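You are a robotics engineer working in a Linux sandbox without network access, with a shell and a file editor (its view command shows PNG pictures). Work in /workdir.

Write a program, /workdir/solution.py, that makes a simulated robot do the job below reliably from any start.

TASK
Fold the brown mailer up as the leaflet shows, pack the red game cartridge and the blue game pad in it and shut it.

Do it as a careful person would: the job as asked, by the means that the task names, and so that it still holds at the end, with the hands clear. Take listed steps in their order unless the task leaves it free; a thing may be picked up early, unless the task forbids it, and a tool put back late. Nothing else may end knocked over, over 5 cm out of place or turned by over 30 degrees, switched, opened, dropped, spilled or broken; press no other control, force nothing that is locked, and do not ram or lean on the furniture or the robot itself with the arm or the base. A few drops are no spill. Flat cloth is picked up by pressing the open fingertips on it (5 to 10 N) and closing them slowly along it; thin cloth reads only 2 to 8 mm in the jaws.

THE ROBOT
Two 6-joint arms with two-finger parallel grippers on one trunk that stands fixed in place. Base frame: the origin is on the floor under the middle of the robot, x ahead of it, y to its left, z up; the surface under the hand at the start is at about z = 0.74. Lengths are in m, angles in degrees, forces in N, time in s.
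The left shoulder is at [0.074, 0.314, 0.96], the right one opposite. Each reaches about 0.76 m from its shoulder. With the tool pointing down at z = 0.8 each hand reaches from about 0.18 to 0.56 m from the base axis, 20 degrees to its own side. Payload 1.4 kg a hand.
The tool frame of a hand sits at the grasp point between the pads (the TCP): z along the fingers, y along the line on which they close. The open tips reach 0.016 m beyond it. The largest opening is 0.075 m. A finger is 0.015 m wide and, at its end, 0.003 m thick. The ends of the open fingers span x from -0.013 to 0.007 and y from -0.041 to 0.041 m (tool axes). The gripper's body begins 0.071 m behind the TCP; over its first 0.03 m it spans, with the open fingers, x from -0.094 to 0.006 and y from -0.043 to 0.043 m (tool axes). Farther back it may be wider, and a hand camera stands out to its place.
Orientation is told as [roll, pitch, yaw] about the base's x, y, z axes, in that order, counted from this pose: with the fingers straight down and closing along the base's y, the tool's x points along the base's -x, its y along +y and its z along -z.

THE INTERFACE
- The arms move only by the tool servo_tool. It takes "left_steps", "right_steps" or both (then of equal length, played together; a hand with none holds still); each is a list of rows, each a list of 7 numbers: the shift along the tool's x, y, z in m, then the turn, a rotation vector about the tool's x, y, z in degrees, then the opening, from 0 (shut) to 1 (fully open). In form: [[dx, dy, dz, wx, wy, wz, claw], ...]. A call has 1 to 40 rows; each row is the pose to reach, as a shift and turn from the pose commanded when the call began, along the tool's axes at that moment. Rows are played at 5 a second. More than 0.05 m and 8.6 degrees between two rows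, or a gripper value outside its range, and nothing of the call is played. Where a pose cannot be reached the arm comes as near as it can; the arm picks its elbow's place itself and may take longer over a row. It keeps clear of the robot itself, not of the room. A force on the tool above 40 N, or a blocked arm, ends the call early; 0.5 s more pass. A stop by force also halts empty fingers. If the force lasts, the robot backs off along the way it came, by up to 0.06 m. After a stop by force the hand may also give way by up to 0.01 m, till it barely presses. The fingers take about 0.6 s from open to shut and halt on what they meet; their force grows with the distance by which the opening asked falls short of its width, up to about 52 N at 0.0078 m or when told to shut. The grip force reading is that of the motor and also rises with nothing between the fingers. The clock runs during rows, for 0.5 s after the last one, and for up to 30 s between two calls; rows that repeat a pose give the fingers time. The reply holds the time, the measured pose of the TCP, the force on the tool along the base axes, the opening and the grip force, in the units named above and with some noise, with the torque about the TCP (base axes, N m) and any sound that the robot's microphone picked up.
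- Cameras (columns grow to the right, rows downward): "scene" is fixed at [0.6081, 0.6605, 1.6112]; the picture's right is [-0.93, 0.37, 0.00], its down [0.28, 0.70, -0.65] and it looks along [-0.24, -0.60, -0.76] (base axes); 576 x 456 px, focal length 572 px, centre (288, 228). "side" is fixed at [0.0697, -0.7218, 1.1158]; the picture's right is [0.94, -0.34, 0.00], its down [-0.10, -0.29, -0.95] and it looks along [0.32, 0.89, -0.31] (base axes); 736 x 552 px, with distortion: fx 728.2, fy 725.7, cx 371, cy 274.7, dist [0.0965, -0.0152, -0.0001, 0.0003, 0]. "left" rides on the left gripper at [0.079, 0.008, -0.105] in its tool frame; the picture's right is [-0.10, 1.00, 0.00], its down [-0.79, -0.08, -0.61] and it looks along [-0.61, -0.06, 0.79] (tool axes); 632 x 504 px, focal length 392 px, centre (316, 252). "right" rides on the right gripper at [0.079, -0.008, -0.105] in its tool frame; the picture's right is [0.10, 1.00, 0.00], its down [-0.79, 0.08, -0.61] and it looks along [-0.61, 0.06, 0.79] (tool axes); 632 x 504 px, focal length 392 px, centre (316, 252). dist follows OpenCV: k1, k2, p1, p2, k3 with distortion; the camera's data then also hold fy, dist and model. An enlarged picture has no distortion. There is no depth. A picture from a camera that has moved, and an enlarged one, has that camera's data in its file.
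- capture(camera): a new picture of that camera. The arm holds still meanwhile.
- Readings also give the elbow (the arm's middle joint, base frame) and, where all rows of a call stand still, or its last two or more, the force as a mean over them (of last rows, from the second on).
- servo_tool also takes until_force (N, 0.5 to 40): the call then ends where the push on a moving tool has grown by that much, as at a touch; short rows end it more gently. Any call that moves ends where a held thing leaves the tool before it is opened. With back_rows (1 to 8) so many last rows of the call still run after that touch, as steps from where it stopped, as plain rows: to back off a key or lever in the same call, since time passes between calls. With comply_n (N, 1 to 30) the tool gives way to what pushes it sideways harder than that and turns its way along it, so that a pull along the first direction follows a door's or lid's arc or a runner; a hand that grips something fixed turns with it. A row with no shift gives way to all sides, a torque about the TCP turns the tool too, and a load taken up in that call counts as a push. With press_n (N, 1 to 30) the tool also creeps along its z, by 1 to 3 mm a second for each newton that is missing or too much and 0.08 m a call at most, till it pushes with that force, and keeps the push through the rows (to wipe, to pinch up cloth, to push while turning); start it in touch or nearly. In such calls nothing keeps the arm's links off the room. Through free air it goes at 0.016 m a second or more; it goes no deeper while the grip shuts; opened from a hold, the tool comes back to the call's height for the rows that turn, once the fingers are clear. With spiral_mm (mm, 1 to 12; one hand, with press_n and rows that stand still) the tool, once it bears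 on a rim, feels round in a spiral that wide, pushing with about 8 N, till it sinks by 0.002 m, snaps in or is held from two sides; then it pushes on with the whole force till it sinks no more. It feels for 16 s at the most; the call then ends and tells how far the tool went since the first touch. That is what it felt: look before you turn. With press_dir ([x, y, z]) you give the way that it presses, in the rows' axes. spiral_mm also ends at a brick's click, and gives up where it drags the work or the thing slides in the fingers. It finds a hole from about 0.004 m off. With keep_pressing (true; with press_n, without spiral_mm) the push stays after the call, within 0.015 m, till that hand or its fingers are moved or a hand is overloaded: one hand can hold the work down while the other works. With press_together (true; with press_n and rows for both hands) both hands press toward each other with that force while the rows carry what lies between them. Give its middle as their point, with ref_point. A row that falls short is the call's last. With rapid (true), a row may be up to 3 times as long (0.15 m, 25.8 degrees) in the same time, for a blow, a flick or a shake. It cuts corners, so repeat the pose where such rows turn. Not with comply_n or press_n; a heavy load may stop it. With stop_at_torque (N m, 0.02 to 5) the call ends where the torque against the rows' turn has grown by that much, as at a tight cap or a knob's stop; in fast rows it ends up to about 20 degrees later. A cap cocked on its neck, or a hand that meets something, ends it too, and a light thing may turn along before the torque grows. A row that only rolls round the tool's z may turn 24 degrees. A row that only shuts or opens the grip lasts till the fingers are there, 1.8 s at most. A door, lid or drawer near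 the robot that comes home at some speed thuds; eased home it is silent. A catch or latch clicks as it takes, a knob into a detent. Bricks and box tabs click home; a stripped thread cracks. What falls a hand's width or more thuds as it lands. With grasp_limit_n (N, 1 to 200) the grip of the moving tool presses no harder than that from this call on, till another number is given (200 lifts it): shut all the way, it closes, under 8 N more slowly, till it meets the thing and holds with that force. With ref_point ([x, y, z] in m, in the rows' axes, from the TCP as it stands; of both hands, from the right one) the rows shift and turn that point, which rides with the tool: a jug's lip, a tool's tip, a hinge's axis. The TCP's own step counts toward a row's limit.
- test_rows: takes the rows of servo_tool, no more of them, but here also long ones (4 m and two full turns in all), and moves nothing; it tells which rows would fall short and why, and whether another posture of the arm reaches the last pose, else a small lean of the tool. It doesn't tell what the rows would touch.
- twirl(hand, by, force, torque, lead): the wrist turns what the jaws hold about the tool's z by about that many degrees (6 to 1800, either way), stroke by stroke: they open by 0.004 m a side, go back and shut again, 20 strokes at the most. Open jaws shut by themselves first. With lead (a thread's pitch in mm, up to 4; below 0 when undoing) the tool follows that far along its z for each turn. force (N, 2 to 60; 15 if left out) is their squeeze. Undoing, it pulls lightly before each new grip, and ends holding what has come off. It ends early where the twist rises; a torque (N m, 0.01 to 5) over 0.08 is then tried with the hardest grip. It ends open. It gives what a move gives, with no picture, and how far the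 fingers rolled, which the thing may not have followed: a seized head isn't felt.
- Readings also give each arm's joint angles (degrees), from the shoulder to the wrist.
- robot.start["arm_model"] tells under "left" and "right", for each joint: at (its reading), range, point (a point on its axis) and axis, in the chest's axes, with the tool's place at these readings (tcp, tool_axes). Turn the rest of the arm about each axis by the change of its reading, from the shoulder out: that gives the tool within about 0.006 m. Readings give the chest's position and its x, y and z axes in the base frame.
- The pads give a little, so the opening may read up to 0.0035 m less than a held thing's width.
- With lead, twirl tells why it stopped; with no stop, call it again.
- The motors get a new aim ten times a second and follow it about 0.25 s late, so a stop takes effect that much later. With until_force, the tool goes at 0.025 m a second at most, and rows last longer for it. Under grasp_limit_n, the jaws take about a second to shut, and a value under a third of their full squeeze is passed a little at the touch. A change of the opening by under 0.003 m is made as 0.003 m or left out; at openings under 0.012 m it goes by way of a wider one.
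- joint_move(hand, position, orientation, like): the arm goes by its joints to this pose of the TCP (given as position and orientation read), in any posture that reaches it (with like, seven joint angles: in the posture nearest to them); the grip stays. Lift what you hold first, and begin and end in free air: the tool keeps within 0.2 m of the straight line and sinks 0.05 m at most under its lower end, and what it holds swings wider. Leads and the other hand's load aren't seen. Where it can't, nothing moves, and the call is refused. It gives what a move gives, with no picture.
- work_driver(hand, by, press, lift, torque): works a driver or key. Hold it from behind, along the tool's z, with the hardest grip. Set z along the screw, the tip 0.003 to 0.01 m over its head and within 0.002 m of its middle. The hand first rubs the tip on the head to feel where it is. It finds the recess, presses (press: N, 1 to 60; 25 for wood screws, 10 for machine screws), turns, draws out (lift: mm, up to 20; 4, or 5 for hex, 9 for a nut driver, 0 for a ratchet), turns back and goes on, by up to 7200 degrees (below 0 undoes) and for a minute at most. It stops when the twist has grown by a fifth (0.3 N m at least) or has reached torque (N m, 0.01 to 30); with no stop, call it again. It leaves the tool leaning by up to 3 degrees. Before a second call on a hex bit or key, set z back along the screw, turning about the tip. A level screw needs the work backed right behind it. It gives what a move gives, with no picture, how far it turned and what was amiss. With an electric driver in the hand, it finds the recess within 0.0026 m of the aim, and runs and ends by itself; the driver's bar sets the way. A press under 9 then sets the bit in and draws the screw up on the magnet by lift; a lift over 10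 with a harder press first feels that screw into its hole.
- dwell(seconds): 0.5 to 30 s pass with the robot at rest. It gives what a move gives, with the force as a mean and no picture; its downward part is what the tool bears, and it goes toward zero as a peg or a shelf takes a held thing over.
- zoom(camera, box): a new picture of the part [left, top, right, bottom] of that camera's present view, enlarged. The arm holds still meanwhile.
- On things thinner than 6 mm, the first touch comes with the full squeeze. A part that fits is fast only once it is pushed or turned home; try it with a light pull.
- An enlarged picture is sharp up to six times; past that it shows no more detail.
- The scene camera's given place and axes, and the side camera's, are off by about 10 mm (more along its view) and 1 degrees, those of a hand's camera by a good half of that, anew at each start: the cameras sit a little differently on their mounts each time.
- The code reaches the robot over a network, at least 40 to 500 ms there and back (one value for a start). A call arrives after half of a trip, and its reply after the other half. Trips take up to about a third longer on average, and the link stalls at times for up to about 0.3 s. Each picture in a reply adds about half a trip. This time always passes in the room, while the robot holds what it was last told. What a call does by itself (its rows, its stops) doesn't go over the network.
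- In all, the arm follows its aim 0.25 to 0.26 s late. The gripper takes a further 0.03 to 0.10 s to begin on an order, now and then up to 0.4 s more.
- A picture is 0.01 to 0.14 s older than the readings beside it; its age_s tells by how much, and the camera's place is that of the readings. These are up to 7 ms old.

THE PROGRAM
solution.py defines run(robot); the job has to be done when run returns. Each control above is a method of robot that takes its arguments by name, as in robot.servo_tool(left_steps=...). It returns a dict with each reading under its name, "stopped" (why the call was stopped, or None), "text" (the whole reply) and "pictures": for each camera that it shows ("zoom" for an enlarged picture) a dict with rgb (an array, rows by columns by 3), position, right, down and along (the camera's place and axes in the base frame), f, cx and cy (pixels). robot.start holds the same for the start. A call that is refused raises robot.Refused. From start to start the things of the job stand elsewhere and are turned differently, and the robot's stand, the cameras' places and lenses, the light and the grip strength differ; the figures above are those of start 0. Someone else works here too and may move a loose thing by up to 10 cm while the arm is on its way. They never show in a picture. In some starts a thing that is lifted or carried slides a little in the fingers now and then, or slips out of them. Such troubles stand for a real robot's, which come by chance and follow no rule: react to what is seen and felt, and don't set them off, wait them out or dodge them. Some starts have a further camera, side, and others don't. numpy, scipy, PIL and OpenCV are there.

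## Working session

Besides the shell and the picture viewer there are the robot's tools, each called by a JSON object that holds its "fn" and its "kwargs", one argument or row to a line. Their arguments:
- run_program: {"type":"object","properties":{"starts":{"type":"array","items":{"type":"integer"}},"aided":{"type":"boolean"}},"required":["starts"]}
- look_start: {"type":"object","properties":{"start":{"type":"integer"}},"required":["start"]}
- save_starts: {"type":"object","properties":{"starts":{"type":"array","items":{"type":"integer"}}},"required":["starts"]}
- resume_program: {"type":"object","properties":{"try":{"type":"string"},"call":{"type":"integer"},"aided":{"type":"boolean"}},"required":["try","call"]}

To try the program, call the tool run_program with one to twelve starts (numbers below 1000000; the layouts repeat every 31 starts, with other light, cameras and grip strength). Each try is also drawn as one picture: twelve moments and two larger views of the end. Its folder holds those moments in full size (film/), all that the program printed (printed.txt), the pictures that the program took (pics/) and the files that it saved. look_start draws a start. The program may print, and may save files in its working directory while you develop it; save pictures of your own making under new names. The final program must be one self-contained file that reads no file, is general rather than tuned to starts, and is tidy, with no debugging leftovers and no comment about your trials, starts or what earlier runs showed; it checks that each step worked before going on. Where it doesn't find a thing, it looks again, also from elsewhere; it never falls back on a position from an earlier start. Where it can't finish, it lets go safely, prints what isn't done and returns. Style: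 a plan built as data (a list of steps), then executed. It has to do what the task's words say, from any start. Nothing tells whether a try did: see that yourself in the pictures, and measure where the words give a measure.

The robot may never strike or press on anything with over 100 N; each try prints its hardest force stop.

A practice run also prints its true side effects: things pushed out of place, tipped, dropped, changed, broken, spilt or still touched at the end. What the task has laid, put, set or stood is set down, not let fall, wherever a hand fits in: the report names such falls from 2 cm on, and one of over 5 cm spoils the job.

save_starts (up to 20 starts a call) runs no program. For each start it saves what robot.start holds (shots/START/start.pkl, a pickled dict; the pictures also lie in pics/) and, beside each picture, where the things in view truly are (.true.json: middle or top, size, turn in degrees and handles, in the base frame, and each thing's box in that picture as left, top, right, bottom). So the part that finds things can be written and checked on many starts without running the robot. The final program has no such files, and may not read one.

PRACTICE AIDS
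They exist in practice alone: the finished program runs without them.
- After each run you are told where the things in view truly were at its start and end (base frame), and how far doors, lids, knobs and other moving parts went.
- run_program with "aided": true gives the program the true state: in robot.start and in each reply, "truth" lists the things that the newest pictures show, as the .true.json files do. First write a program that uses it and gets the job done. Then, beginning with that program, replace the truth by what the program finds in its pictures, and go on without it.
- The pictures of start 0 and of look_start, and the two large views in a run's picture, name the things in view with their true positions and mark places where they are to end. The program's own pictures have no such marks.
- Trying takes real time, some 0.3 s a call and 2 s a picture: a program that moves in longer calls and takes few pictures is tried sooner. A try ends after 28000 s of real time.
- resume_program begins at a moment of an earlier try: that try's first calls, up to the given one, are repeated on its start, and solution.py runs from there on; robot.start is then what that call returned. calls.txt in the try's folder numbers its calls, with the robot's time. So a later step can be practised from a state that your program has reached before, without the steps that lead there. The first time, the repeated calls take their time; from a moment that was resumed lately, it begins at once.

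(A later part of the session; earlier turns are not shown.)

```bash
cd /workdir; cat src/g_fold.py
```

```text
from f_job import *

# ---------------------------------------------------------------- folding

Hold = namedtuple("Hold", "hand pose force pinch")
OUTWARD = {"left": -1, "right": 1}
# The middles of small panels far out on the blank, by which it is dragged.
TABS = [(side * x, y, CARD) for side in (1, -1) for x, y in ((102, -78), (112, 0), (102, 78), (94, 155))]


def rest_angle(peak):
    """Where a crease comes back to after it was held at a peak angle for some seconds."""
    return 0.63 * (peak - 11.5)


def down(pose, force, grip=None):
    return Stop(pose, grip, (0, 0, -force))


class Folder(Job):
    home, leeway = None, 2.0

    # ------------------------------------------------------------ holding the mailer

    def arrive(self, hand, pose, opening):
        """Travel exactly to a pose near the mailer, and see from there that it has not moved."""
        self.worker, was = hand, self.belief.mailer()
        if not self.hold:
            self.stand_by(OTHER[hand])
        self.travel(hand, pose, opening)
        self.hands.settle(hand, pose, 1.5)
        self.belief.jostle(1.5, 0.5, 0.5)
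        quality = self.glance(hand)
        if quality is not None and quality <= FITS:
            self.look(hand)
        if norm((self.belief.mailer() @ inverse(was) @ pose - pose)[:3, 3]) > self.leeway:
            raise Shifted
        if quality is not None and quality <= FITS:
            self.travel(hand, pose, opening)
            self.hands.settle(hand, pose, 1.5)

    def approach(self, hand, pose, opening, away=None):
        """Arrive short of a pose, and go on to it."""
        self.arrive(hand, pose @ shift(z=-40) if away is None else shift(*away) @ pose, opening)
        self.hands.go(hand, pose, pace=8)

    def roomiest(self, hand, choices, poses):
        """The choice whose poses keep the arm farthest from its limits."""
        return max(choices, key=lambda choice: min(self.hands.room(hand, pose) for pose in poses(choice)))

    def press(self, hand, spot, yaw, lean, toward, opening, force):
        """Hold the mailer down with the fingertips at a spot of its own frame."""
        pose = upright(spot, yaw, lean, toward)
        lowest = place(pose, [(x, y * (opening / 2 + 3), TIP) for x in (-6, 6) for y in (-1, 1)])[:, 2].min()
        pose = self.belief.mailer() @ shift(z=spot[2] - lowest) @ pose
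        self.approach(hand, shift(z=4) @ pose, opening, (0, 0, 16))
        self.hands.go(hand, down(pose, force), pace=20, rest=0)
        self.hold = Hold(hand, pose, force, False)

    def press_flat(self, panel, x, y, yaw, lean, toward, opening, force):
        """The same on the blank as it lies across, by the hand that is far from a panel; x counts away from the robot."""
        hand = OTHER[self.hand_at(panel)]
        if cos(self.heading()) < 0:
            x, yaw, toward = -x, 180 - yaw, 180 - toward
        askew = wrap(2 * self.heading()) / 2
        self.press(hand, (x, y, CARD), yaw - askew, lean, toward - askew, opening, force)

    def pinch(self, hand, pose, thickness=CARD):
        """Shut the fingers on card."""
        self.hands.go(hand, Stop(pose, 0), pace=5, rest=3)
        self.hold = Hold(hand, pose, 0, True)
        if not thickness / 2.5 < self.hands.opening(hand) < thickness + 4:
            raise Trouble(f"the {hand} hand missed the card")

    def wall_grip(self, wall, along, radius, angle, camera, pitch, slope=66):
        return beside(self.crease(wall, along), *polar(radius, angle), max(angle, slope), camera, pitch)

    def hold_wall(self, hand, wall, along, radius, pitch, upright_at=89):
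        """Hold the front or the back wall upright by its end, and the mailer down with it."""
        side = OUTWARD[hand]
        grip = lambda angle: self.wall_grip(wall, along * side, radius, angle, side, pitch)
        angle = self.belief.angle(wall)
        self.approach(hand, grip(angle), 24)
        self.hands.settle(hand, grip(angle), 1.5)
        self.pinch(hand, grip(angle))
        self.hands.go(hand, down(grip(upright_at), 8), pace=8)
        self.hold = Hold(hand, grip(upright_at), 8, True)
        self.belief.expect(wall, upright_at, 1)
        self.note(hand, "holds")  # dev

    def hold_side(self, side):
        """Hold the mailer by a side wall that is finished."""
        crease = self.crease(side + " outer wall", -4)
        grip = beside(crease, -3.4, 36, 90, self.near_side(crease), 46)
        self.approach(side, grip, 30)
        self.hands.settle(side, grip, 1.5)
        self.pinch(side, grip, 9.5)
        self.hands.go(side, down(grip, 8), pace=8)
        self.hold = Hold(side, grip, 8, True)
        self.note(side, "holds")  # dev

    def let_go(self):
        if self.hold:
            hand, pose, _, pinch = self.hold
            self.hold = None
            self.hands.go(hand, pose, pace=25, rest=0)
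            if pinch:
                self.hands.set_grip(hand, 30)
            self.hands.go(hand, pose @ shift(z=-45), pace=20, rest=0)

    def sweep(self, hand, crease, path, start, end, push, most, step, tip=(0, 0, TIP), inward=0.0):
        """Lead a fingertip round a crease, pushing as hard as the panel has resisted so far."""
        angle = start
        for _ in range(int((end - start) / step) + 5):
            goal = min(angle + step, end)
            self.hands.go(hand, *[Stop(path(a), None, crease[:3, :3] @ np.insert(polar(-inward * (a < 65), a, -push), 1, 0))
                                  for a in np.linspace(angle, goal, 4)[1:]], pace=9, rest=0)
            pose, force = self.hands.bearing(hand)
            x, _, z = place(inverse(crease) @ pose, tip)
            angle = goal + wrap(atan2(z, x) - goal)
            force = force @ crease[:3, :3]
            push = np.clip(force[2] * cos(angle) - force[0] * sin(angle) + 0.3 * (goal - angle > 3), 0, most)
            self.note(hand, f"sweep {goal:.0f}", crease, tip)  # dev
            if angle > end - 2.5:
                break
        return angle

    # ------------------------------------------------------------ the blank lies across

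    def hand_at(self, panel):
        """The hand on whose side a panel lies."""
        return "left" if PANELS[panel][1][1] * cos(self.heading()) > 0 else "right"

    def fold_flat(self, name, along, reach, peak, seconds):
        """Pry a panel off the table by its edge with the pad of one finger, then push it over from below."""
        hand, hands, (holder, held, weight, _) = OTHER[self.hold.hand], self.hands, self.hold
        crease, opening, edge = self.crease(name, along * np.sign(cos(self.heading()))), 30, reach - 1
        camera = self.near_side(crease)
        tip = (0, camera * opening / 2, TIP)
        at = lambda x, z, slope: beside(crease, x, z, slope, camera, 0, opening)
        force = lambda x, z: crease[:3, :3] @ (x, 0, z)
        over = lambda a: at(*polar(reach - np.interp(a, (0, 30, 60), (2, 8, 13)), a), np.interp(a, (65, 125), (72, 50)))
        seat = lambda slope: [at(edge + 11, 3, slope), Stop(at(edge + 5, -1, slope), None, force(0, -2)),
                              Stop(at(edge, -1, slope), None, force(-2, -5))]
        brace = lambda against: [Stop(held, None, force(against, -weight))]
        self.approach(hand, at(edge + 13, 10, 81), opening, (0, 0, 6))
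        hands.move({hand: [*seat(81), Stop(at(edge, -1, 81), None, force(-10, -5))], holder: brace(6)}, pace=7, rest=0)
        self.note(hand, "seat", crease, tip)  # dev
        hands.go(hand, *[Stop(at(*polar(edge, a, 1), 81), None, force(*polar(-min(10 + 0.4 * a, 14), a, -min(0.45 * a, 6))))
                         for a in (1, 8, 16, 26, 36)], pace=9, rest=0)
        self.note(hand, "lift", crease, tip)  # dev
        hands.move({hand: [at(*polar(edge + 2, 36), 81), at(edge + 18, 30, 81), at(edge + 18, 12, 72), *seat(72)[:2],
                           Stop(over(1), None, force(-4, 0))], holder: brace(3)}, pace=10, rest=0)
        self.note(hand, "again", crease, tip)  # dev
        reached = self.sweep(hand, crease, over, 1, peak, 4, 20, 22, tip, 3)
        self.hands.wait(seconds)
        clear = rest_angle(reached) - 15
        hands.move({hand: [*map(over, np.linspace(reached, clear, 6)), shift(z=35) @ over(clear)], holder: brace(0)}, pace=14, rest=0)
        self.let_go()
        self.belief.expect(name, rest_angle(reached), 8)
        self.belief.jostle(2, 1)

    def bend_front(self):
        """Bend the front wall so far over that it stays upright."""
        hand, peak, camera = self.hand_at("back"), 154, self.near_side(self.crease("front"))
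        along = -22 * np.sign(cos(self.heading()))
        pitch = self.roomiest(hand, range(10, 41, 5), lambda p: [self.wall_grip("front", along, 36, a, camera, p) for a in (75, peak)])
        grip = lambda angle: self.wall_grip("front", along, 36, angle, camera, pitch, 75)
        angle = self.belief.angle("front")
        self.approach(hand, grip(angle), 32)
        self.hands.settle(hand, grip(angle), 1.5)
        self.pinch(hand, grip(max(angle, 75)))
        self.hands.go(hand, *[down(grip(a), np.interp(a, (90, 132, 154), (3, 5, 12))) for a in np.linspace(85, peak, 11)], pace=6)
        self.hands.wait(7)
        self.note(hand, "held", self.crease("front", along))  # dev
        self.hands.go(hand, *map(grip, np.linspace(peak, 92, 6)))
        self.hold = self.hold._replace(pose=grip(92))
        self.let_go()
        self.belief.expect("front", rest_angle(peak), 4)
        for side in HANDS:
            self.belief.expect(side + " front ear", -15, 10)
        self.belief.jostle(5, 3)

    def raise_back(self):
        """Lift the lid by its flap, and the back wall with it."""
        hand, crease = self.hand_at("back"), self.crease("back")
        at = lambda x, z, slope=34: beside(crease, x, z, slope, self.near_side(crease))
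        over = lambda a: at(*polar(np.interp(a, (2, 14), (182, 179)), a), np.interp(a, (5, 90), (34, 50)))
        self.approach(hand, at(198, 11), 0, crease[:3, :3] @ (17, 0, 13))
        self.hands.go(hand, at(182, 6), *[Stop(over(a), None, (0, 0, 1.2)) for a in (4, 7, 11, 16, 22)], pace=8, rest=0)
        self.sweep(hand, crease, over, 22, 101, 1.2, 3, 28)
        self.hands.wait(6)
        self.hands.go(hand, *map(over, np.linspace(101, 45, 6)), over(45) @ shift(z=-50), pace=20, rest=0)
        self.let_go()
        self.belief.expect("back", 46, 6)
        self.belief.expect("lid", 1, 2)
        self.belief.jostle(2, 1)

    # ------------------------------------------------------------ moving the mailer

    def across(self):
        """Where the flat blank is worked on: its length across the robot, turned the nearer way."""
        return np.array([max(360, self.edge + 70), 0, 180 * round(self.heading() / 180)])

    def lay_across(self):
        self.home = self.across()
        self.bring_home(12, 4)

    def turn_to_robot(self):
        self.home = np.array([np.clip(self.edge + 65, 375, 455), 8, -90])
        self.bring_home(12, 4)

    def bring_home(self, distance=35, angle=12):
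        """Move the mailer to where it is worked on, if it lies farther from there than about this."""
        for slack in (1, 1, 1, 1.3, 1.6, 2, 2):
            start = self.belief.x[:3].copy()
            goal = start if self.home is None else np.r_[self.home[:2], start[2] + wrap(self.home[2] - start[2])]
            if norm(goal[:2] - start[:2]) < slack * distance and abs(goal[2] - start[2]) < slack * angle:
                return
            self.let_go()
            (self.drag if self.belief.angle("front") < 45 else self.lead_by_front)(start, goal)
            self.look(self.worker)
        raise Trouble("the mailer cannot be brought into place")

    def ride_on(self, hand, tab, way):
        """Poses of the fingers on a tab of the flat blank as it goes its way, or None if they cannot reach."""
        for yaw, lean, toward in ((0, 28, 110), (0, 28, 135), (-60, 25, 90), (0, 40, 135), (0, 40, 160), (0, 52, 150), (0, 60, 165)):
            path = [upright(place(lying(*pose), tab), yaw * SIDE[hand], lean, toward * SIDE[hand]) for pose in way]
            if all(self.hands.room(hand, off @ pose) > 4 for pose in path[::3] for off in (shift(-20, 0, -12), shift(z=25))):
                return path
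        return None

    def drag_paths(self, start, goal):
        """For both hands, poses that slide the flat blank toward a goal; it turns as far as the arms reach."""
        for turn in (1, 0.6, 0.3, 0):
            way = np.linspace(start, start + (goal - start) * (1, 1, turn), 10)
            apart = lambda tabs: min(place(spin(2, yaw), np.subtract(*tabs))[1] for yaw in way[:, 2])
            rides = {(hand, tab): self.ride_on(hand, tab, way) for hand in HANDS for tab in TABS}
            pairs = [tabs for tabs in permutations(TABS, 2) if apart(tabs) > 130 and all(map(rides.get, zip(HANDS, tabs)))]
            if pairs:
                return {hand: rides[hand, tab] for hand, tab in zip(HANDS, max(pairs, key=apart))}, way[-1]
        raise Trouble("the mailer is out of reach")

    def drag(self, start, goal):
        """Slide the flat blank with the shut fingertips of both hands."""
        hands, (paths, goal) = self.hands, self.drag_paths(start, goal)
        tip = lambda pose: place(pose, (0, 0, TIP)) * (1, 1, 0)
        pull = {hand: 1.5 * unit(tip(path[-1]) - tip(path[0])) - (0, 0, 5) for hand, path in paths.items()}
        self.travel("right", shift(z=25) @ paths["right"][0], 0)
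        self.hold = Hold("right", shift(z=25) @ paths["right"][0], 0, False)
        self.arrive("left", shift(z=25) @ paths["left"][0], 0)
        self.hold = None
        hands.move({hand: [shift(z=4) @ path[0], down(path[0], 5)] for hand, path in paths.items()}, pace=7)
        touch = {hand: tip(hands.bearing(hand)[0]) - tip(path[0]) for hand, path in paths.items()}
        lag = lambda hand: tip(paths[hand][-1]) + touch[hand] - tip(hands.bearing(hand)[0])
        hands.move({hand: [Stop(pose, None, pull[hand]) for pose in path[1:]] for hand, path in paths.items()}, pace=10)
        lead = dict.fromkeys(HANDS, 0)
        for _ in range(3):
            self.note("left", f"drag {[lag(h)[:2] for h in HANDS]} {[hands.bearing(h)[1] for h in HANDS]} goal {goal}")  # dev
            if max(norm(lag(hand)) for hand in HANDS) > 5:
                lead = {hand: np.clip(lead[hand] + lag(hand), -25, 25) for hand in HANDS}
                hands.move({hand: [Stop(shift(*lead[hand]) @ paths[hand][-1], None, pull[hand])] for hand in HANDS}, pace=8)
        self.belief.put(goal - (lag("left") + lag("right")) / 2, 14, 6)
        hands.move({hand: [hands.pose(hand), shift(z=40) @ hands.pose(hand)] for hand in HANDS})
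        self.stand_by("right")

    def lead_by_front(self, start, goal):
        """Take the mailer by its front wall and slide it along."""
        way = np.linspace(start, goal, 10)
        hand = "left" if cos(way[:, 2].mean()) > 0 else "right"
        grip = self.wall_grip("front", 0, 36, self.belief.angle("front"), OUTWARD[hand], 20)
        self.approach(hand, grip, 24)
        self.pinch(hand, grip)
        held = inverse(self.belief.mailer()) @ self.hands.pose(hand)
        self.hands.go(hand, *[lying(*pose) @ held for pose in way])
        self.hands.settle(hand, lying(*way[-1]) @ held, 2)
        mailer = self.hands.pose(hand) @ inverse(held)
        self.belief.put((*mailer[:2, 3], atan2(mailer[1, 0], mailer[0, 0])), 4, 2)
        self.hold = self.hold._replace(pose=self.hands.aim(hand))
        self.let_go()

    # ------------------------------------------------------------ the front faces the robot

    def bend_back(self, hand):
        """Take the back wall by its ear and bend it far over."""
        side, peak = OUTWARD[hand], 130
        grip = lambda angle, along=104: self.wall_grip("back", along * side, 35, angle, side, -32)
        angle = self.belief.angle("back")
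        angle = max(angle, (angle + 66) / 2 - 2)
        self.approach(hand, grip(angle), 32, (grip(angle, 146) - grip(angle))[:3, 3])
        self.hands.settle(hand, grip(angle), 1.5)
        self.pinch(hand, grip(max(angle, 66)))
        self.hands.go(hand, *[down(grip(a), 2) for a in np.linspace(max(angle, 66), peak, 9)], pace=10)
        self.note(hand, "bent")  # dev
        self.hands.wait(6)
        self.hands.go(hand, *map(grip, np.linspace(peak, 76, 6)))
        self.hold = self.hold._replace(pose=grip(76))
        self.let_go()
        self.belief.expect("back", rest_angle(peak), 4)
        self.belief.jostle(5, 3)

    def tab_pose(self, name, angle, radius, height, stance, **changed):
        """Shut fingers behind a tab on the side of an upright panel. Their stance is the bearing and the size
        of their lean and the bearing of the camera, all counted like the tab's angle."""
        parent, (x, _), _, _ = PANELS[name]
        panel, hinge = self.panels(**changed)[PANEL[parent]], PANELS[parent][1][1]
        out, up, inward = panel[:3, 0] * np.sign(x), panel[:3, 1] * np.sign(hinge), panel[:3, 2]
        toward = lambda a: cos(a) * out + sin(a) * inward
        bearing, lean, camera = (np.interp(angle, (0, 140), ends) for ends in zip(*stance))
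        return pointing(place(panel, (x, hinge + np.sign(hinge) * height, 0)) + radius * toward(angle),
                        cos(lean) * up + sin(lean) * toward(bearing), toward(camera))

    def fold_ear(self, side, wall):
        name, peak = f"{side} {wall} ear", 131
        stance = {"back": ((28, 54, 92), (72, 50, 140)), "front": ((15, 32, -10), (43, 31, 15))}[wall]
        over = lambda a, radius=31, height=36: self.tab_pose(name, a, radius, height, stance)
        behind = min(self.belief.angle(name), 40) - 19
        self.approach(side, over(behind, 40), 0, (over(behind + 5, 62, 50) - over(behind, 40))[:3, 3])
        crease = self.crease(name, np.sign(PANELS[wall][1][1]) * 85)
        self.note(side, "behind", crease)  # dev
        self.sweep(side, crease, over, behind, peak, 1.8, 3, 40)
        self.hands.wait(4)
        self.hands.go(side, *map(over, np.linspace(peak, 55, 5)), over(55, 40, 80), pace=16, rest=0)
        self.belief.expect(name, rest_angle(peak + 14), 8)
        self.note(side, "ear")  # dev

    def astride(self, side, z, opening, x=CARD / 2, slope=90, force=(0, 0)):
        """The open fingers over a side wall, with the outer tip at (x, z) of the outer wall's crease."""
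        crease = self.crease(side + " outer wall", -14)
        pose = beside(crease, x, z, slope, self.near_side(crease), np.interp(z, (25, 60), (26, 38)), opening)
        return Stop(pose, opening, crease[:3, :3] @ (force[0], 0, force[1]))

    def raise_side(self, side):
        """Tip the mailer, slip a finger under one side and lift that side upright."""
        hands, (holder, held, weight, _) = self.hands, self.hold
        crease = self.crease(side + " outer wall", -14)
        far_edge = crease @ shift(-166.6, 0, -CARD / 2)
        tipped = lambda angle, force: down(far_edge @ spin(1, -angle) @ inverse(far_edge) @ held, force)
        at = lambda x, z, slope=35, pitch=0: beside(crease, x, z, slope, self.near_side(crease), pitch)
        over = lambda a: at(*polar(98, a, 3), np.interp(a, (20, 92), (35, 70)), np.interp(a, (20, 80), (0, 38)))
        self.arrive(side, at(150, 30), 0)
        hands.go(holder, *[tipped(a, 2) for a in (0, 5, 10)], pace=6)
        self.note(side, "tipped", crease)  # dev
        hands.go(side, at(130, 11), over(6), pace=8)
        hands.move({holder: [tipped(10, 2), tipped(5, 2), tipped(0, 3), tipped(0, weight)],
                    side: [down(over(a), -1) for a in (12, 18, 24, 30)]}, pace=6, rest=0)
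        self.note(side, "lifted", crease)  # dev
        self.sweep(side, crease, over, 30, 92, 1.1, 2, 32)

    def curl_side(self, side):
        """With one finger outside the outer wall, the other leads the inner wall over and down."""
        def curl(angle):
            x, z = np.array((0, 58)) + polar(6.7, 90 + angle / 2) + polar(34, 90 + angle, 3)
            opening = max(np.interp(angle, (10, 60), (0, 1)) * (np.interp(angle, (110, 150), (12, CARD / 2)) - x), 0)
            force = np.array(polar(0, 90 + angle, -2.6)) * (np.interp(angle, (110, 150), (1, 0)), 1)
            return self.astride(side, z, opening, x + opening, np.interp(angle, (0, 50), (70, 90)), force)

        self.hands.go(side, *map(curl, range(10, 160, 10)), pace=5, rest=0)
        self.note(side, "curled", self.crease(side + " outer wall", -14))  # dev

    def squeeze_side(self, side):
        """Slowly squeeze the double wall near its foot, so that the tab finds its slot."""
        hands = self.hands
        hands.go(side, self.astride(side, 14, 27))
        hands.settle(side, self.astride(side, 14, 27).pose, 1.5)
        clicks = hands.clicks
        hands.go(side, *[self.astride(side, 14, opening) for opening in (20, 20, 20, 16.5, 16.5, 16.5, 13)], pace=2, rest=2)
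        self.note(side, "squeezed")  # dev
        for opening in (9.5, 13, 5, 13):
            if hands.clicks == clicks:
                hands.go(side, self.astride(side, 14, max(opening, 9.5))._replace(grip=opening), pace=2, rest=5)
                self.note(side, f"squeeze {opening}")  # dev
        hands.go(side, self.astride(side, 14, 16, 3.5), self.astride(side, 14, 22, 6), pace=2, rest=0)
        hands.go(side, self.astride(side, 80, 22, 6), rest=0)
        self.note(side, "up")  # dev

    def fold_side(self, side):
        """Raise a side, roll it over the ears and lock its tab."""
        clicks = self.hands.clicks
        self.raise_side(side)
        self.curl_side(side)
        self.squeeze_side(side)
        self.press_top(side)
        if self.hands.clicks == clicks:
            raise Trouble(f"the {side} tab did not click")

    def press_top(self, side):
        """Push the top of a double wall down till its tab is home."""
        top = lambda z, force=0: self.astride(side, z, 0, -4.5, force=(0, -force))
        self.hands.go(side, top(80), top(66))
        self.hands.settle(side, top(66).pose, 1.5)
        self.hands.go(side, top(61, 4), top(61, 14), rest=4)
        self.note(side, "pressed")  # dev
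        self.hands.go(side, top(61), top(90), pace=20)
        for crease in ("outer wall", "wall top", "inner wall", "front ear", "back ear"):
            self.belief.expect(f"{side} {crease}", 90, 3)
```

```bash
cd /workdir; cat src/h_pack.py src/i_shut.py src/j_plan.py src/z_run.py; cat dev/xq.py dev/y1.py
```

```text
from g_fold import *

# ---------------------------------------------------------------- packing

# Ways to take an item, the best first: how far the hand leans, how far its tips are from the middle, and its turn.
GRASPS = [(pitch, along, turn) for turn in (0, 90) for pitch, along in ((10, -5), (20, -5), (30, -8), (40, -18), (50, -28), (58, -32))]


def grasp(pitch, along):
    """Tool across an item, in the item's frame."""
    return upright((along, 0, 5 + 6 * sin(pitch)), 0, pitch, 180)


class Packer(Folder):
    def __init__(self, robot):
        super().__init__(robot)
        self.places, self.carried = {}, None

    def seek(self, item):
        for view in self.overviews([item.hand, OTHER[item.hand]], ((400, 290), (400, 90), (580, 290), (580, 90), (400, 450))):
            where = view.find_item(item)
            if where is not None:
                return where
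        raise Trouble(f"the {item.name} is nowhere to be seen")

    def way_to_take(self, item, where):
        """The item's frame, turned to suit the arm, and the best grasp that is in reach."""
        ways = [way for way in GRASPS if not way[2] or item.length < OPEN - 6]
        rooms = np.array([[min(self.hands.room(item.hand, shift(z=z) @ where @ spin(2, turn + flip) @ grasp(*way)) for z in (0, 25))
                           for flip in (0, 180)] for *way, turn in ways])
        best = np.argmax(np.minimum(rooms.max(1), 8))
        return where @ spin(2, ways[best][2] + 180 * rooms[best].argmax()), ways[best]

    def hover(self, item):
        """Bring the open hand over an item. Gives the item's frame as seen from there, and the grasp."""
        where = self.places.pop(item, None)
        self.stand_by(OTHER[item.hand])
        for aside in (0, 0, 20, -20, 35, -35):
            where, way = self.way_to_take(item, self.seek(item) if where is None else where)
            pose = where @ grasp(*way[:2]) @ shift(abs(aside), aside, -70)
            while self.hands.room(item.hand, pose) < 2 and pose[0, 3] > 400:
                pose = shift(-10) @ pose
            self.travel(item.hand, pose, OPEN)
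            seen = self.view(item.hand).find_item(item)
            if seen is not None and norm((seen - where)[:3, 3]) < 15:
                self.places[item] = seen
                return self.way_to_take(item, seen)
            where = seen
        raise Trouble(f"the {item.name} does not show from above")

    def pick(self, item, where, way):
        """Take an item just off the table. Gives the tool's pose in the item's frame."""
        hand, hands, pose = item.hand, self.hands, where @ grasp(*way[:2])
        self.travel(hand, shift(z=25) @ pose, OPEN)
        hands.settle(hand, shift(z=25) @ pose, 1.5)
        hands.go(hand, hands.lead(hand, shift(z=25) @ pose) @ pose, pace=8)
        if hands.pose(hand)[2, 3] > pose[2, 3] + 7:
            raise Trouble(f"the fingers came down on the {item.name}")
        hands.settle(hand, pose, 1.5, 2)
        hands.go(hand, Stop(hands.aim(hand), 0), pace=8, rest=3)
        held = inverse(where) @ hands.pose(hand)
        self.carried = item
        self.note(hand, f"picked {twist(inverse(pose) @ hands.pose(hand))}")  # dev
        self.carry(item, shift(z=20) @ pose)
        return shift(y=-held[1, 3]) @ spin(2, -atan2(-held[0, 1], held[1, 1])) @ held

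    def carry(self, item, *stops, **options):
        self.hands.go(item.hand, *stops, **options)
        if self.hands.opening(item.hand) < item.width - 8:
            raise Trouble(f"the {item.name} is not in the fingers")

    def set_down(self, item, pose, lead, opening):
        self.carry(item, down(lead @ pose, 1), pace=5, rest=2)
        self.note(item.hand, f"put {twist(inverse(pose) @ self.hands.pose(item.hand))}")  # dev
        self.hands.set_grip(item.hand, opening, pace=6)
        self.carried = None

    def clear_away(self, item):
        """Move an item to where it is in easy reach and clear of all that the mailer will do."""
        hand, hands, goal = item.hand, self.hands, self.across()
        swept = np.vstack([place(lying(*pose), RIM_POINT[::6]) for pose in np.linspace(self.belief.x[:3], goal, 9)])
        free = lambda spot: min(norm(swept[:, :2] - spot).min() - 85, norm(spot - goal[:2]) - 325)
        where, way = self.hover(item)
        if free(where[:2, 3]) < 0 or way != GRASPS[0]:
            spots = [np.array((x, y * SIDE[hand])) for x in np.arange(goal[0], min(self.edge + 300, 541), 20) for y in range(340, item.farthest, 20)]
            spot = max(spots, key=lambda spot: min(free(spot), 10) - norm(spot - where[:2, 3]) / 50)
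            held = self.pick(item, where, way)
            pose = self.roomiest(hand, [lying(*spot, yaw) @ held for yaw in (0, 30 * SIDE[hand])], lambda pose: [pose])
            self.carry(item, *self._leg(hand, hands.aim(hand), shift(z=20) @ pose), pace=25)
            hands.settle(hand, shift(z=20) @ pose, 2)
            self.set_down(item, pose, hands.lead(hand, shift(z=20) @ pose), OPEN)
            self.places[item] = pose @ inverse(held)
            if free(self.hover(item)[0][:2, 3]) < min(free(spot), 0) - 15:
                raise Trouble(f"the {item.name} is still in the way")
        self.stand_by(hand)

    def pack(self, item):
        """Lay an item into the mailer, on what is there. The hand leans away from the open lid."""
        hand, hands, level = item.hand, self.hands, item.level
        if self.hover(item)[1] != GRASPS[0]:
            self.clear_away(item)
        held = self.pick(item, *self.hover(item))
        at = lambda x, y, z, roll: (self.belief.mailer() @ shift(x * OUTWARD[hand], y, z + item.width / 2 * sin(roll))
                                    @ spin(0, roll) @ spin(2, 90 + 90 * OUTWARD[hand]) @ held)
        over, near = at(0, -6, 72, 15), at(0, 2 - level / 5, CARD + level + 14, 10)
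        self.carry(item, *self._leg(hand, hands.aim(hand), at(190, -6, 20, 15)), at(165, -6, 75, 15), over, pace=25)
        hands.settle(hand, over)
        self.carry(item, hands.lead(hand, over) @ near, pace=8)
        hands.settle(hand, near)
        lead = hands.lead(hand, near)
        self.set_down(item, at(0, 4 - level / 5, CARD + level, 10), lead, item.width + 5)
        hands.go(hand, lead @ near, lead @ over, pace=10)
        self.places.pop(item)
        self.belief.jostle(2, 1)

    def check_packed(self, item):
        """Make sure that an item lies within the walls."""
        for hand in (item.hand, OTHER[item.hand]):
            view = self.overlook(hand, self.spot(0, -10, 20), 230)
            self.belief.see(view, hand, self.hands.reading(hand))
            points = view.on_plane(np.argwhere(view.tinted(item, 0.4) & ~view.arms)[:, ::-1], TABLE + CARD + item.level + 12)
            points = place(inverse(self.belief.mailer()), points)[:, :2]
            inside = points[(abs(points) < (78, 52)).all(1)]
            self.note(hand, f"packed {len(inside)} of {(norm(points) < 140).sum()} area {len(inside) > 3 and cv2.contourArea(cv2.convexHull(np.float32(inside)))}")  # dev
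            if len(inside) > 0.9 * (norm(points) < 140).sum() + 50:
                if cv2.contourArea(cv2.convexHull(np.float32(inside))) > 0.5 * item.length * item.width:
                    return
        raise Trouble(f"the {item.name} is not in the mailer")
from h_pack import *

# ---------------------------------------------------------------- shutting

LID, FLAP, PALM = 94.4, 51.6, 84.0


class Shutter(Packer):
    def fold_wing(self, side):
        name, peak = side + " wing", 158
        over = lambda a, radius=36, height=48: self.tab_pose(name, a, radius, height, ((5, 63, 20), (47, 65, 70)))
        behind = min(self.belief.angle(name), 60) - 17
        self.approach(side, over(behind, 40), 0, (over(behind, 70, 58) - over(behind, 40))[:3, 3])
        crease = self.crease(name, 155)
        self.note(side, "behind", crease)  # dev
        self.sweep(side, crease, over, behind, peak, 2.2, 3.5, 36)
        self.hands.wait(6)
        self.note(side, "held", crease)  # dev
        self.hands.go(side, *map(over, np.linspace(peak, 70, 5)), over(60, 70, 58), pace=16, rest=0)
        self.belief.expect(name, 92, 6)
        self.note(side, "wing")  # dev

    def bend_flap(self, hand):
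        """With the open fingers on both sides of the lid, the palm bends the flap over."""
        hands, peak = self.hands, 114
        crease = self.crease("flap", 28 * OUTWARD[hand])

        def cage(angle, above=0):
            x, z = np.add(polar(FLAP, angle), polar(above, 22, 57))
            return beside(crease, x, z, 22, -OUTWARD[hand], 28, OPEN) @ shift(-6, 0, PALM)

        angle = self.belief.angle("flap")
        self.approach(hand, cage(angle, 15), OPEN, (cage(angle, 90) - cage(angle, 15))[:3, 3])
        hands.settle(hand, cage(angle, 15), 1.5)
        hands.go(hand, *[down(cage(a), np.interp(a, (30, 60), (0, 3.5))) for a in np.linspace(angle, peak, 8)], pace=8, rest=5)
        self.note(hand, "cage", crease)  # dev
        hands.go(hand, *map(cage, (90, 70, 55)), cage(55, 90), pace=14)
        self.belief.expect("flap", 56, 6)
        self.note(hand, "flap")  # dev

    def on_lid(self, hand, x, z, slope, opening, force=0.0):
        """The open fingers across the lid's crease, the hind tip at (x, z) of that crease."""
        return down(beside(self.crease("lid"), x, z, slope, -OUTWARD[hand], 20, opening) @ shift(-6), force, opening)

    @staticmethod
    def wedge(lid, flap, off=0.0):
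        """Place, slope and opening of fingers that have one tip on the lid and the other on the flap."""
        slope = np.interp(lid, (0, 20, 67), (14, 10, 27))
        front = np.add(polar(LID, lid), polar(35, lid + flap, CARD / 2 + off))
        across, normal = np.array(polar(0, slope, 1)), np.array(polar(0, lid, 1))
        opening = min((CARD / 2 + off - front @ normal) / (across @ normal), OPEN)
        return *(front + opening * across), slope, opening

    def back_up(self, hand):
        """Set the shut fingers behind the back wall, so that the mailer cannot slide away."""
        side = OUTWARD[hand]
        behind = lambda y: self.belief.mailer() @ pointing((0, y, 34), (0.93 * side, 0.12, 0.35), (0, -1, 0))
        self.approach(hand, behind(66), 0, self.belief.mailer()[:3, :3] @ (20 * side, 12, 12))
        self.hands.settle(hand, behind(66), 1.5)
        self.hands.go(hand, self.hands.lead(hand, behind(66)) @ behind(56), pace=4)
        self.hands.settle(hand, behind(56), 1.5, 1)
        self.hold = Hold(hand, behind(66), 0, False)
        self.note(hand, f"backs {place(inverse(self.belief.mailer()) @ self.hands.pose(hand), (0, 0, TIP))}")  # dev

    def shut_lid(self, hand):
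        """One fingertip keeps the flap bent while the other tips the lid, until the flap is behind the front wall."""
        hands, bent = self.hands, 118
        wedge = lambda lid, flap, off=0.0: self.on_lid(hand, *self.wedge(lid, flap, off), np.interp(flap, (60, 100), (0, 2.5)))
        lid, flap = self.belief.angle("lid"), self.belief.angle("flap")
        start = wedge(lid, flap, 8)
        self.approach(hand, start.pose, start.grip, (0, 0, 20))
        way = ((lid + 2, 65, 3), (lid + 4, 80, 1), (lid + 6, 95), (lid + 10, 108), (max(25, lid + 11), 114), (max(38, lid + 12), bent), (50, bent))
        hands.go(hand, *[wedge(*stop) for stop in way], pace=5)
        hands.settle(hand, wedge(50, bent).pose, 1.5)
        self.note(hand, "settled")  # dev
        lead = hands.lead(hand, wedge(50, bent).pose)
        hands.go(hand, *[Stop(lead @ wedge(a, bent).pose, wedge(a, bent).grip) for a in (58, 58, 66)], pace=4, rest=3)
        self.note(hand, "in")  # dev
        along = norm(self.wedge(66, bent)[:2])
        press = lambda angle, slope, opening, force: self.on_lid(hand, *polar(along, angle, CARD / 2), slope, opening, force)
        hands.go(hand, press(67, 14, 52, 4), press(70, 5, OPEN, 4), pace=6)
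        self.note(hand, "opened")  # dev
        hands.go(hand, press(80, 5, OPEN, 6), press(90, 5, OPEN, 8), press(90, 5, OPEN, 12), pace=5)
        self.note(hand, "down")  # dev
        hands.wait(8)
        hands.go(hand, press(90, 5, OPEN, 0), shift(z=40) @ press(90, 5, OPEN, 0).pose)
        self.let_go()
        self.belief.expect("lid", 88, 4)
        self.belief.expect("flap", 91, 2)
        self.note(hand, "shut")  # dev
from i_shut import *

# ---------------------------------------------------------------- the plan

# A step holds the mailer with one hand (or not), works on it, and checks what came of it.
Step = namedtuple("Step", "name hold work check")


def folded(**ranges):
    return call("check", {name.replace("_", " "): angles for name, angles in ranges.items()})


ON_LID = call("press_flat", "flap", x=-15, y=135, yaw=300, lean=24, toward=296, opening=50, force=17)
ON_BASE = call("press_flat", "front", x=-35, y=24, yaw=60, lean=28, toward=60, opening=50, force=17)
ON_MIDDLE = call("press_flat", "back", x=30, y=0, yaw=0, lean=15, toward=270, opening=0, force=10)
BY_FRONT = call("hold_wall", "left", "front", along=62, radius=36, pitch=38)
BY_BACK = call("hold_wall", "left", "back", along=71, radius=48, pitch=-47)
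BY_RIGHT_SIDE = call("hold_side", "right")
BY_FRONT_WITH = {hand: call("hold_wall", hand, "front", along=42, radius=40, pitch=28) for hand in HANDS}
BEHIND = call("back_up", "right")
EAR, WING, LOCKED = (70, 110), (82, 125), (78, 102)

PLAN = [
    Step("find the mailer", None, call("survey"), None),
    Step("clear the cartridge away", None, call("clear_away", CARTRIDGE), None),
    Step("clear the pad away", None, call("clear_away", PAD), None),
    Step("lay the blank across", None, call("lay_across"), None),
    Step("lift the flap's edge", ON_LID, call("fold_flat", "flap", along=0, reach=FLAP, peak=55, seconds=0.5), folded(flap=(20, 60))),
    Step("raise the front wall", ON_BASE, call("fold_flat", "front", along=-35, reach=58, peak=112, seconds=3), folded(front=(48, 100))),
    Step("bend the front wall upright", None, call("bend_front"),
         folded(front=(83, 100), left_front_ear=(-45, 45), right_front_ear=(-45, 45))),
    Step("raise the back wall", ON_MIDDLE, call("raise_back"), folded(back=(38, 95))),
    Step("turn the mailer to the robot", None, call("turn_to_robot"), None),
    Step("bend the back wall upright", None, call("bend_back", "left"), folded(back=(66, 95))),
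    Step("fold the right front ear in", BY_FRONT, call("fold_ear", "right", "front"), folded(right_front_ear=EAR)),
    Step("fold the right back ear in", BY_BACK, call("fold_ear", "right", "back"), folded(right_back_ear=EAR)),
    Step("fold the right side", BY_BACK, call("fold_side", "right"), folded(right_outer_wall=LOCKED)),
    Step("fold the left front ear in", BY_RIGHT_SIDE, call("fold_ear", "left", "front"), folded(left_front_ear=EAR)),
    Step("fold the left back ear in", BY_RIGHT_SIDE, call("fold_ear", "left", "back"), folded(left_back_ear=EAR)),
    Step("fold the left side", BY_RIGHT_SIDE, call("fold_side", "left"), folded(left_outer_wall=LOCKED)),
    Step("pack the cartridge", None, call("pack", CARTRIDGE), call("check_packed", CARTRIDGE)),
    Step("pack the pad", None, call("pack", PAD), call("check_packed", PAD)),
    Step("fold the right wing in", BY_FRONT_WITH["left"], call("fold_wing", "right"), folded(right_wing=WING)),
    Step("fold the left wing in", BY_FRONT_WITH["right"], call("fold_wing", "left"), folded(left_wing=WING)),
    Step("bend the flap in", None, call("bend_flap", "left"), folded(flap=(45, 95), lid=(-15, 30))),
    Step("shut the lid", BEHIND, call("shut_lid", "left"), folded(lid=(82, 100))),
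]


class Worker(Shutter):
    """Carries steps out, and tries again where they fail."""
    holding, patience = None, 4

    def carry_out(self, step):
        failures, self.leeway = 0, 2.0
        while True:
            try:
                if not (failures and self.is_done(step)):
                    self.attempt(step)
                return
            except Shifted:
                self.leeway *= 1.5
            except (Trouble, self.robot.Refused) as trouble:
                failures += 1
                print(f"{step.name}: {trouble}")
                if failures == self.patience:
                    raise
                self.withdraw()

    def attempt(self, step):
        if step.hold is not self.holding or not self.hold:
            self.let_go()
            self.bring_home()
            self.holding = step.hold
            if step.hold:
                step.hold(self)
                self.belief.jostle(2, 1)
        step.work(self)
        if step.check:
            step.check(self)

    def is_done(self, step):
        """Whether a step that failed has had its effect all the same."""
        try:
            if step.check:
                step.check(self)
            return bool(step.check)
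        except Trouble:
            return False

    def withdraw(self):
        """Let go of everything and bring both hands clear."""
        hands = self.hands
        if self.carried:
            hand, self.carried = self.carried.hand, None
            if hands.opening(hand) > 30:
                hands.go(hand, shift(z=TABLE + TIP + 4 - hands.pose(hand)[2, 3]) @ hands.pose(hand), pace=6)
            hands.set_grip(hand, min(hands.opening(hand) + 8, OPEN), pace=6)
        for hand in sorted(HANDS, key=lambda hand: bool(self.hold) and hand == self.hold.hand):
            if self.hold and hand == self.hold.hand:
                self.let_go()
            elif hands.opening(hand) > hands.grip[hand] + 1.5:
                hands.set_grip(hand, min(hands.opening(hand) + 15, OPEN))
            self.stand_by(hand)
        self.belief.jostle(5, 3, 3)
from j_plan import *

def run(robot):
    worker, done = Worker(robot), 0
    try:
        for step in PLAN:
            worker.carry_out(step)
            done += 1
    except (Trouble, robot.Refused):
        print("Not done:", "; ".join(step.name for step in PLAN[done:]))
    try:
        worker.withdraw()
    except (Trouble, robot.Refused) as trouble:
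        print("The hands could not be brought clear:", trouble)
    if done == len(PLAN):
        print("The mailer is folded, packed and shut.")
from j_plan import *
import pickle, os, time, json
say=print
def print(*a,**k):
    with open('log.txt','a') as f: say(*a,file=f)
np.set_printoptions(precision=1, suppress=True, linewidth=220)
TN={'front wall':'front','back wall':'back','tuck flap':'flap','left lid wing':'left wing','right lid wing':'right wing'}
def short(n): return ''.join(w[0].upper() if w in('left','right') else w[:3] for w in n.split())
class Spy:
    def __init__(s,robot,n=0):
        s.r=robot; s.start=robot.start; s.Refused=robot.Refused; s.n=s.n0=n; s.ang={}; s.things={}; s.t=0; s.note(robot.start)
    def note(s,r):
        s.fresh=set(); s.t=r.get('time_s',s.t)
        for t in r.get('truth',[]):
            if 'now' in t:
                if t['name'].startswith('brown mailer'): k=TN.get(t['name'][13:],t['name'][13:]); s.ang[k]=t['now']; s.fresh.add(k)
            else: s.things[t['name']]=t; s.fresh.add(t['name'])
        snd=[l for l in r.get('text','').split('\n') if l.strip() and not re.match(r'time_s|(left|right)_(mean|pos|ori|con|ft_|ope|gri|joi|elb)|chest|(left|right) joints allow|truth|taken|Picture|picture',l)]
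        if snd and s.n>s.n0: print('   TEXT',s.n,[l[:200] for l in snd])
    def __getattr__(s,k):
        f=getattr(s.r,k)
        def g(*a,**kw):
            r=f(*a,**kw); s.n+=1; s.note(r); return r
        return g
    def pose(s):
        t=s.things.get('brown mailer'); return t and np.array([t['centre'][0]*1000,t['centre'][1]*1000,t['yaw']])
def pd(a,b): d=a-b; d[2]=wrap(d[2]); return d
class Dev(Worker):
    last={}; teach=False; offset=None; looks=0
    def note(j,h,tag,K=None,pt=(0,0,TIP)):
        a=j.robot.ang; t=j.robot.things.get('brown mailer'); s=''
        if K is not None:
            P,F=j.hands.bearing(h); p=place(inverse(K)@P,pt); F=F@K[:3,:3]; b=atan2(p[2],p[0])
            s=f'r{np.hypot(p[0],p[2]):.0f} b{b:.0f} y{p[1]:.0f} Fr{F[0]*cos(b)+F[2]*sin(b):.1f} Ft{F[2]*cos(b)-F[0]*sin(b):.1f} '
        if t: a={**a,'x':t['centre'][0]*1000,'y':t['centre'][1]*1000,'yaw':t['yaw'],'tilt':t['tilt']}
        ch={k:v for k,v in a.items() if abs(v-j.last.get(k,0))>0.9}; j.last={**j.last,**ch}
        print(f'  #{j.robot.n} {tag} {s}op{j.hands.opening(h):.1f} |',' '.join(f'{short(k)} {v:g}' for k,v in ch.items()))
    def view(j,camera):
        v=super().view(camera); fi=v.find_item; spy=j.robot
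        pickle.dump(dict(n=spy.n,hand=camera,camera=v.camera,cast=j.casts[camera],arms=np.packbits(v.arms),reading=j.hands.reading(camera) if camera in HANDS else None,x=j.belief.x.copy(),cov=j.belief.cov.astype('f8'),mounts=j.belief.mounts,ang=dict(spy.ang),fresh=spy.fresh,things=spy.things,offset=j.offset,step=j.step),open(f'view{spy.n:03d}.pkl','wb'))
        def logged(item):
            v.last=None; w=fi(item); t=spy.things.get(item.name)
            print(f'  item#{spy.n} {camera} {item.name[:3]}',v.last and np.array(v.last),None if w is None else w[:2,3],'' if w is None or not t else f'err {np.r_[w[:2,3]-np.multiply(t["centre"][:2],1000),wrap(2*(atan2(w[1,0],w[0,0])-t["yaw"]-90))/2]}')
            return w
        v.find_item=logged
        return v
    def hook(j):
        see=j.belief.see
        def logged(view,hand,reading,doubtful=()):
            b,spy=j.belief,j.robot; x0=b.x.copy(); q=see(view,hand,reading,doubtful); j.looks+=1
            open(f'see{spy.n:03d}.json','w').write(json.dumps(list(doubtful)))
            tp=spy.pose(); e=None if tp is None or 'brown mailer' not in spy.fresh else pd(b.x[:3],tp)
            ok=bool(q and q>FITS); s=''
            for c in CREASES:
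                bad=c in spy.fresh and abs(b.angle(c)-spy.ang[c])>5
                if c in doubtful or bad: s+=f' {short(c)} {x0[crease_index(c)]:.0f}>{b.angle(c):.0f}~{b.doubt(c):.1f}({spy.ang.get(c)}{"" if c in spy.fresh else "?"}){"!" if bad else ""}'
                if bad and j.teach and (ok or c not in doubtful) and abs(b.angle(c)-spy.ang[c])>8: b.expect(c,spy.ang[c],1)
            if e is not None and ok:
                if j.offset is not None and j.step>0 and (norm((e-j.offset)[:2])>4.5 or abs((e-j.offset)[2])>2.5):
                    s+=' POSE!'
                    if j.teach: b.x[:3]=b.x[:3]-e+j.offset
                else: j.offset=e if j.offset is None or j.step==0 else 0.7*j.offset+0.3*e
            print(f'  see#{spy.n} {hand[0]} q{q and round(q,2)} d{b.x[:3]-x0[:3]} e{e}{s}')
            return q
        j.belief.see=logged
    def state(j):
        s=j.robot; t=s.things.get('brown mailer')
        return f'{t and s.pose()} '+' '.join(f'{short(k)} {v:.0f}{"" if k in s.fresh else "?"}' for k,v in s.ang.items() if abs(v)>1.5)
    def save(j):
        s=j.robot
        pickle.dump(dict(job=dict(casts=j.casts,edge=j.edge,worker=j.worker,home=j.home,offset=j.offset,step=j.step),hold=j.hold and tuple(j.hold),holding=[k for k,p in enumerate(PLAN) if p.hold is j.holding][0],places={k.name:v for k,v in j.places.items()},
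            lens={h:{**s.start['pictures'][h],'rgb':np.zeros((504,632,1),np.uint8)} for h in HANDS},mounts=j.belief.mounts,x=j.belief.x,cov=j.belief.cov,sent=j.hands.sent,grip=j.hands.grip,reply={k:v for k,v in j.hands.reply.items() if k not in('pictures','truth')},ang=s.ang,things=s.things),open(f'ck{s.n}.pkl','wb'))
def dev_job(robot,src=None,call_=None):
    spy=Spy(robot,call_ or 0)
    if src:
        ck=pickle.load(open(f'/workdir/runs/{src}/ck{call_}.pkl','rb'))
        spy.start={**ck['reply'],'pictures':ck['lens']}
        j=Dev.__new__(Dev); j.__dict__.update(ck['job']); j.hold=ck['hold'] and Hold(*ck['hold']); j.holding=PLAN[ck['holding']].hold; j.carried=None
        j.places={i:ck['places'][i.name] for i in (CARTRIDGE,PAD) if i.name in ck['places']}
        j.robot=spy; j.belief=Belief(ck['mounts']); j.belief.x,j.belief.cov=ck['x'],ck['cov']
        j.hands=Hands(spy,j.belief); j.hands.sent,j.hands.grip=ck['sent'],ck['grip']; spy.ang={**ck['ang'],**spy.ang}; spy.things={**ck['things'],**spy.things}
    else: j=Dev(spy); j.step=0
    j.hook(); return j
def play(j,until=99,most=4):
    t0=time.process_time(); end='ok'
    try:
        while j.step<min(until,len(PLAN)):
            j.carry_out(PLAN[j.step]); j.step+=1; j.save()
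            print(f'== {j.step-1} {PLAN[j.step-1].name} ck{j.robot.n} t={j.robot.t:.0f} cpu={time.process_time()-t0:.0f}',j.state(),f'edge {j.edge}'*(j.step==1),flush=True)
        if j.step==len(PLAN): j.withdraw(); j.hands.snap('scene')
    except Exception as e:
        import traceback; end=f'FAILED {PLAN[min(j.step,len(PLAN)-1)].name}: {e!r}'
        if not isinstance(e,Trouble): print(traceback.format_exc())
    print('END',end,j.step,j.state()); say(end[:70],j.step)
from xq import *
def run(robot):
    j=dev_job(robot); j.teach=True; j.patience=2; play(j)
```

```bash
cd /workdir; cat dev/lg.sh; for s in 7 0 13 16 23; do echo "--- $s"; dev/lg.sh 049 $s 12 170; done
```

```text
#!/bin/bash
# lg.sh RUN START STEP [width] [grep]: log of one step
awk -v k=$3 'BEGIN{on=(k==0)} on{print} /^== /{on=($2==k-1)}' /workdir/runs/$1_start$2/log.txt | grep -E "${5:-.}" | sed 's/array//g; s/  */ /g; s/\[ /[/g' | cut -c1-${4:-170}
--- 7
 see#251 r q0.88 d[-0.7 -1. -0.1] e[1.8 -8.9 -0.5] Lfroear -12>-12~1.6(-17.7)!
 #252 tipped r153 b11 y-0 Fr-0.4 Ft-0.3 op0.0 | Loutwal 3.1 Lwaltop 6.2 x 383 y 13 yaw -84 til 10
 #254 lifted r99 b28 y2 Fr-0.3 Ft0.7 op0.0 | Loutwal 1.1 Lwaltop 1.3 Rinnwal 9.1 Rwaltop 10.1 Routwal 22.9 y 12 yaw -85 til 0
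 #255 sweep 62 r99 b61 y2 Fr0.5 Ft0.6 op0.0 | Rbacear 85.7 Rinnwal 6.4 Rwaltop 7.5 Routwal 56.6 Rfroear 85.1 x 382
 #256 sweep 92 r99 b89 y-0 Fr-1.2 Ft1.3 op0.0 | Rbacear 89.1 Rinnwal 5.4 Rwaltop 6.3 Routwal 86.7 Rfroear 89
 #257 sweep 92 r99 b91 y-0 Fr-0.5 Ft1.1 op0.0 | Routwal 88.8
 #258 curled r42 b109 y3 Fr-5.1 Ft2.6 op27.3 | fro 87.4 Rinnwal 41.8 Rwaltop 99.1 Routwal 90.2 x 383
 TEXT 263 ['stopped in row 14 (right hand): the held thing left the tool; the commanded pose is now the measured one']
 TEXT 264 ['stopped in row 7 (right hand): the held thing left the tool; the commanded pose is now the measured one']
 #265 squeezed op13.0 | Lbacear 0.4 Rinnwal 105.4 Rwaltop 70.5 x 382 yaw -84
 #266 squeeze 9.5 op9.2 | Rinnwal 110.8 Rwaltop 69.2
 #267 squeeze 13 op13.2 | Rinnwal 107.1 Rwaltop 70.5
 #268 squeeze 5 op8.6 | Rinnwal 110.5 Rwaltop 69.6
 #269 squeeze 13 op12.7 | Rinnwal 108.2
 #271 up op21.6 | 
 #274 pressed op0.0 | Rinnwal 107.2 Rwaltop 70.7
fold the right side: the right tab did not click
 see#282 r q0.93 d[-0.9 0.9 -0.4] e[1.9 -8. -1.9] Routwal 90>90~0.6(89.7) Rwaltop 90>90~4.2(70.1)! Rinnwal 90>90~4.2(107.1)! Lfroear -12>-12~3.4(-17.8)!
== 12 fold the right side ck282 t=660 cpu=39 [381. 12. -84.] bac 89 lid -3 fla 22 Lfroear -18 Rbacear 89 fro 87 Rinnwal 107 Rwaltop 70 Routwal 90 Rfroear 89 
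--- 0
 see#275 r q0.88 d[-1. -0.5 0.2] e[-11.5 1. 0.9] Lfroear -10>-10~1.6(-16.1)!
 #276 tipped r153 b12 y0 Fr-0.6 Ft-0.3 op0.0 | Lwaltop 6.1 Loutwal 3.1 x 394 y -1 yaw -86 til 10
 #278 lifted r99 b27 y3 Fr0.5 Ft1.1 op0.0 | Rinnwal 10.6 Rwaltop 11.7 Routwal 21.3 Lwaltop 1.3 Loutwal 0.9 x 392 yaw -87 til 0
 #279 sweep 62 r99 b61 y2 Fr0.5 Ft0.7 op0.0 | Rfroear 81.9 Rinnwal 7 Rwaltop 8.2 Routwal 56.5 Rbacear 84.5 bac 86.8 Lwin 1.7 x 391
 #280 sweep 92 r98 b89 y0 Fr-0.2 Ft1.0 op0.0 | Rfroear 88.8 Rinnwal 5.4 Rwaltop 6.3 Routwal 87.2 Rbacear 89 x 390
 #281 sweep 92 r98 b90 y-1 Fr-0.1 Ft0.7 op0.0 | Routwal 88.3
 #282 curled r38 b108 y3 Fr-3.2 Ft1.6 op27.5 | Rfroear 91.5 Rinnwal 54.8 Rwaltop 90.2 Routwal 90 fro 83 x 391
 TEXT 287 ['stopped in row 14 (right hand): the held thing left the tool; the commanded pose is now the measured one']
 #288 squeezed op12.2 | Rfroear 89.4 Rinnwal 106 Rwaltop 70.6 fro 84 bac 87.8 Lwin 0.3 x 390
 #289 squeeze 9.5 op9.2 | Rinnwal 109.5
 #290 squeeze 13 op13.2 | 
 #291 squeeze 5 op8.6 | 
 #292 squeeze 13 op12.6 | Rinnwal 108.4
 #294 up op21.4 | 
 #296 pressed op0.0 | Rinnwal 106.8
fold the right side: the right tab did not click
 see#304 r q0.94 d[-3. -0.2 -0.5] e[-12.4 0.7 0.4] Routwal 90>91~0.5(89.7) Rwaltop 90>90~4.2(70.0)! Rinnwal 90>90~4.2(107.0)! Lfroear -10>-10~3.4(-16.2)!
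== 12 fold the right side ck304 t=639 cpu=43 [390. -2. -87.] Rfroear 89 Rinnwal 107 Rwaltop 70 Routwal 90 fro 84 Rbacear 89 bac 88 Lfroear -16 fla 29 
--- 13
 see#254 r q0.92 d[-0.3 -0.5 -0. ] e[0.3 5.4 1.2] Lfroear -10>-10~1.7(-15.9)!
 #255 tipped r152 b11 y-0 Fr0.7 Ft0.5 op0.0 | Lwaltop 6.7 Loutwal 3.1 x 384 y -2 til 10
 #257 lifted r99 b27 y1 Fr0.4 Ft0.9 op0.0 | Rinnwal 9.4 Rwaltop 10.7 Routwal 22.2 Lwaltop 1.3 Loutwal 1.1 x 382 y -3 til 0
 #258 sweep 62 r99 b62 y2 Fr-0.3 Ft0.7 op0.0 | Rfroear 84 Rinnwal 6.8 Rwaltop 7.9 Routwal 56.9 Rbacear 84.8 x 381 y -2 yaw -87 til 1
 #259 sweep 92 r99 b90 y-1 Fr-1.1 Ft1.1 op0.0 | Rfroear 89 Rinnwal 5.5 Rwaltop 6.5 Routwal 87.2 Rbacear 89.1
 #260 curled r40 b108 y4 Fr-4.3 Ft2.0 op27.6 | Rfroear 91 Rinnwal 42.8 Rwaltop 98.7 Routwal 90.3 fro 86 x 382 y -3 yaw -86 til 0
 #265 squeezed op11.1 | Rfroear 89.4 Rinnwal 107.1 Rwaltop 70.5 y -2
 TEXT 266 ['stopped in row 3 (right hand): the held thing left the tool; the commanded pose is now the measured one']
 #267 squeeze 9.5 op9.9 | Rinnwal 103.3 Rwaltop 76.4 x 379 y -3
 #268 squeeze 13 op12.9 | Rinnwal 101.8
 #269 squeeze 5 op8.7 | Rwaltop 79.3
 #270 squeeze 13 op12.6 | Rinnwal 100
 #272 up op21.6 | 
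 TEXT 275 ['heard: click']
 #275 pressed op0.0 | Rinnwal 86.1 Rwaltop 93.2 fro 88.6
 see#278 r q0.91 d[-0.5 -0.3 0. ] e[2.8 5.2 1.2] Routwal 90>91~0.5(89.5)
== 12 fold the right side ck278 t=564 cpu=34 [379. -3. -86.] Rfroear 89 Rinnwal 86 Rwaltop 93 Routwal 90 fro 89? Rbacear 89 Lfroear -16? bac 88 fla 32? 
--- 16
--- 23
```

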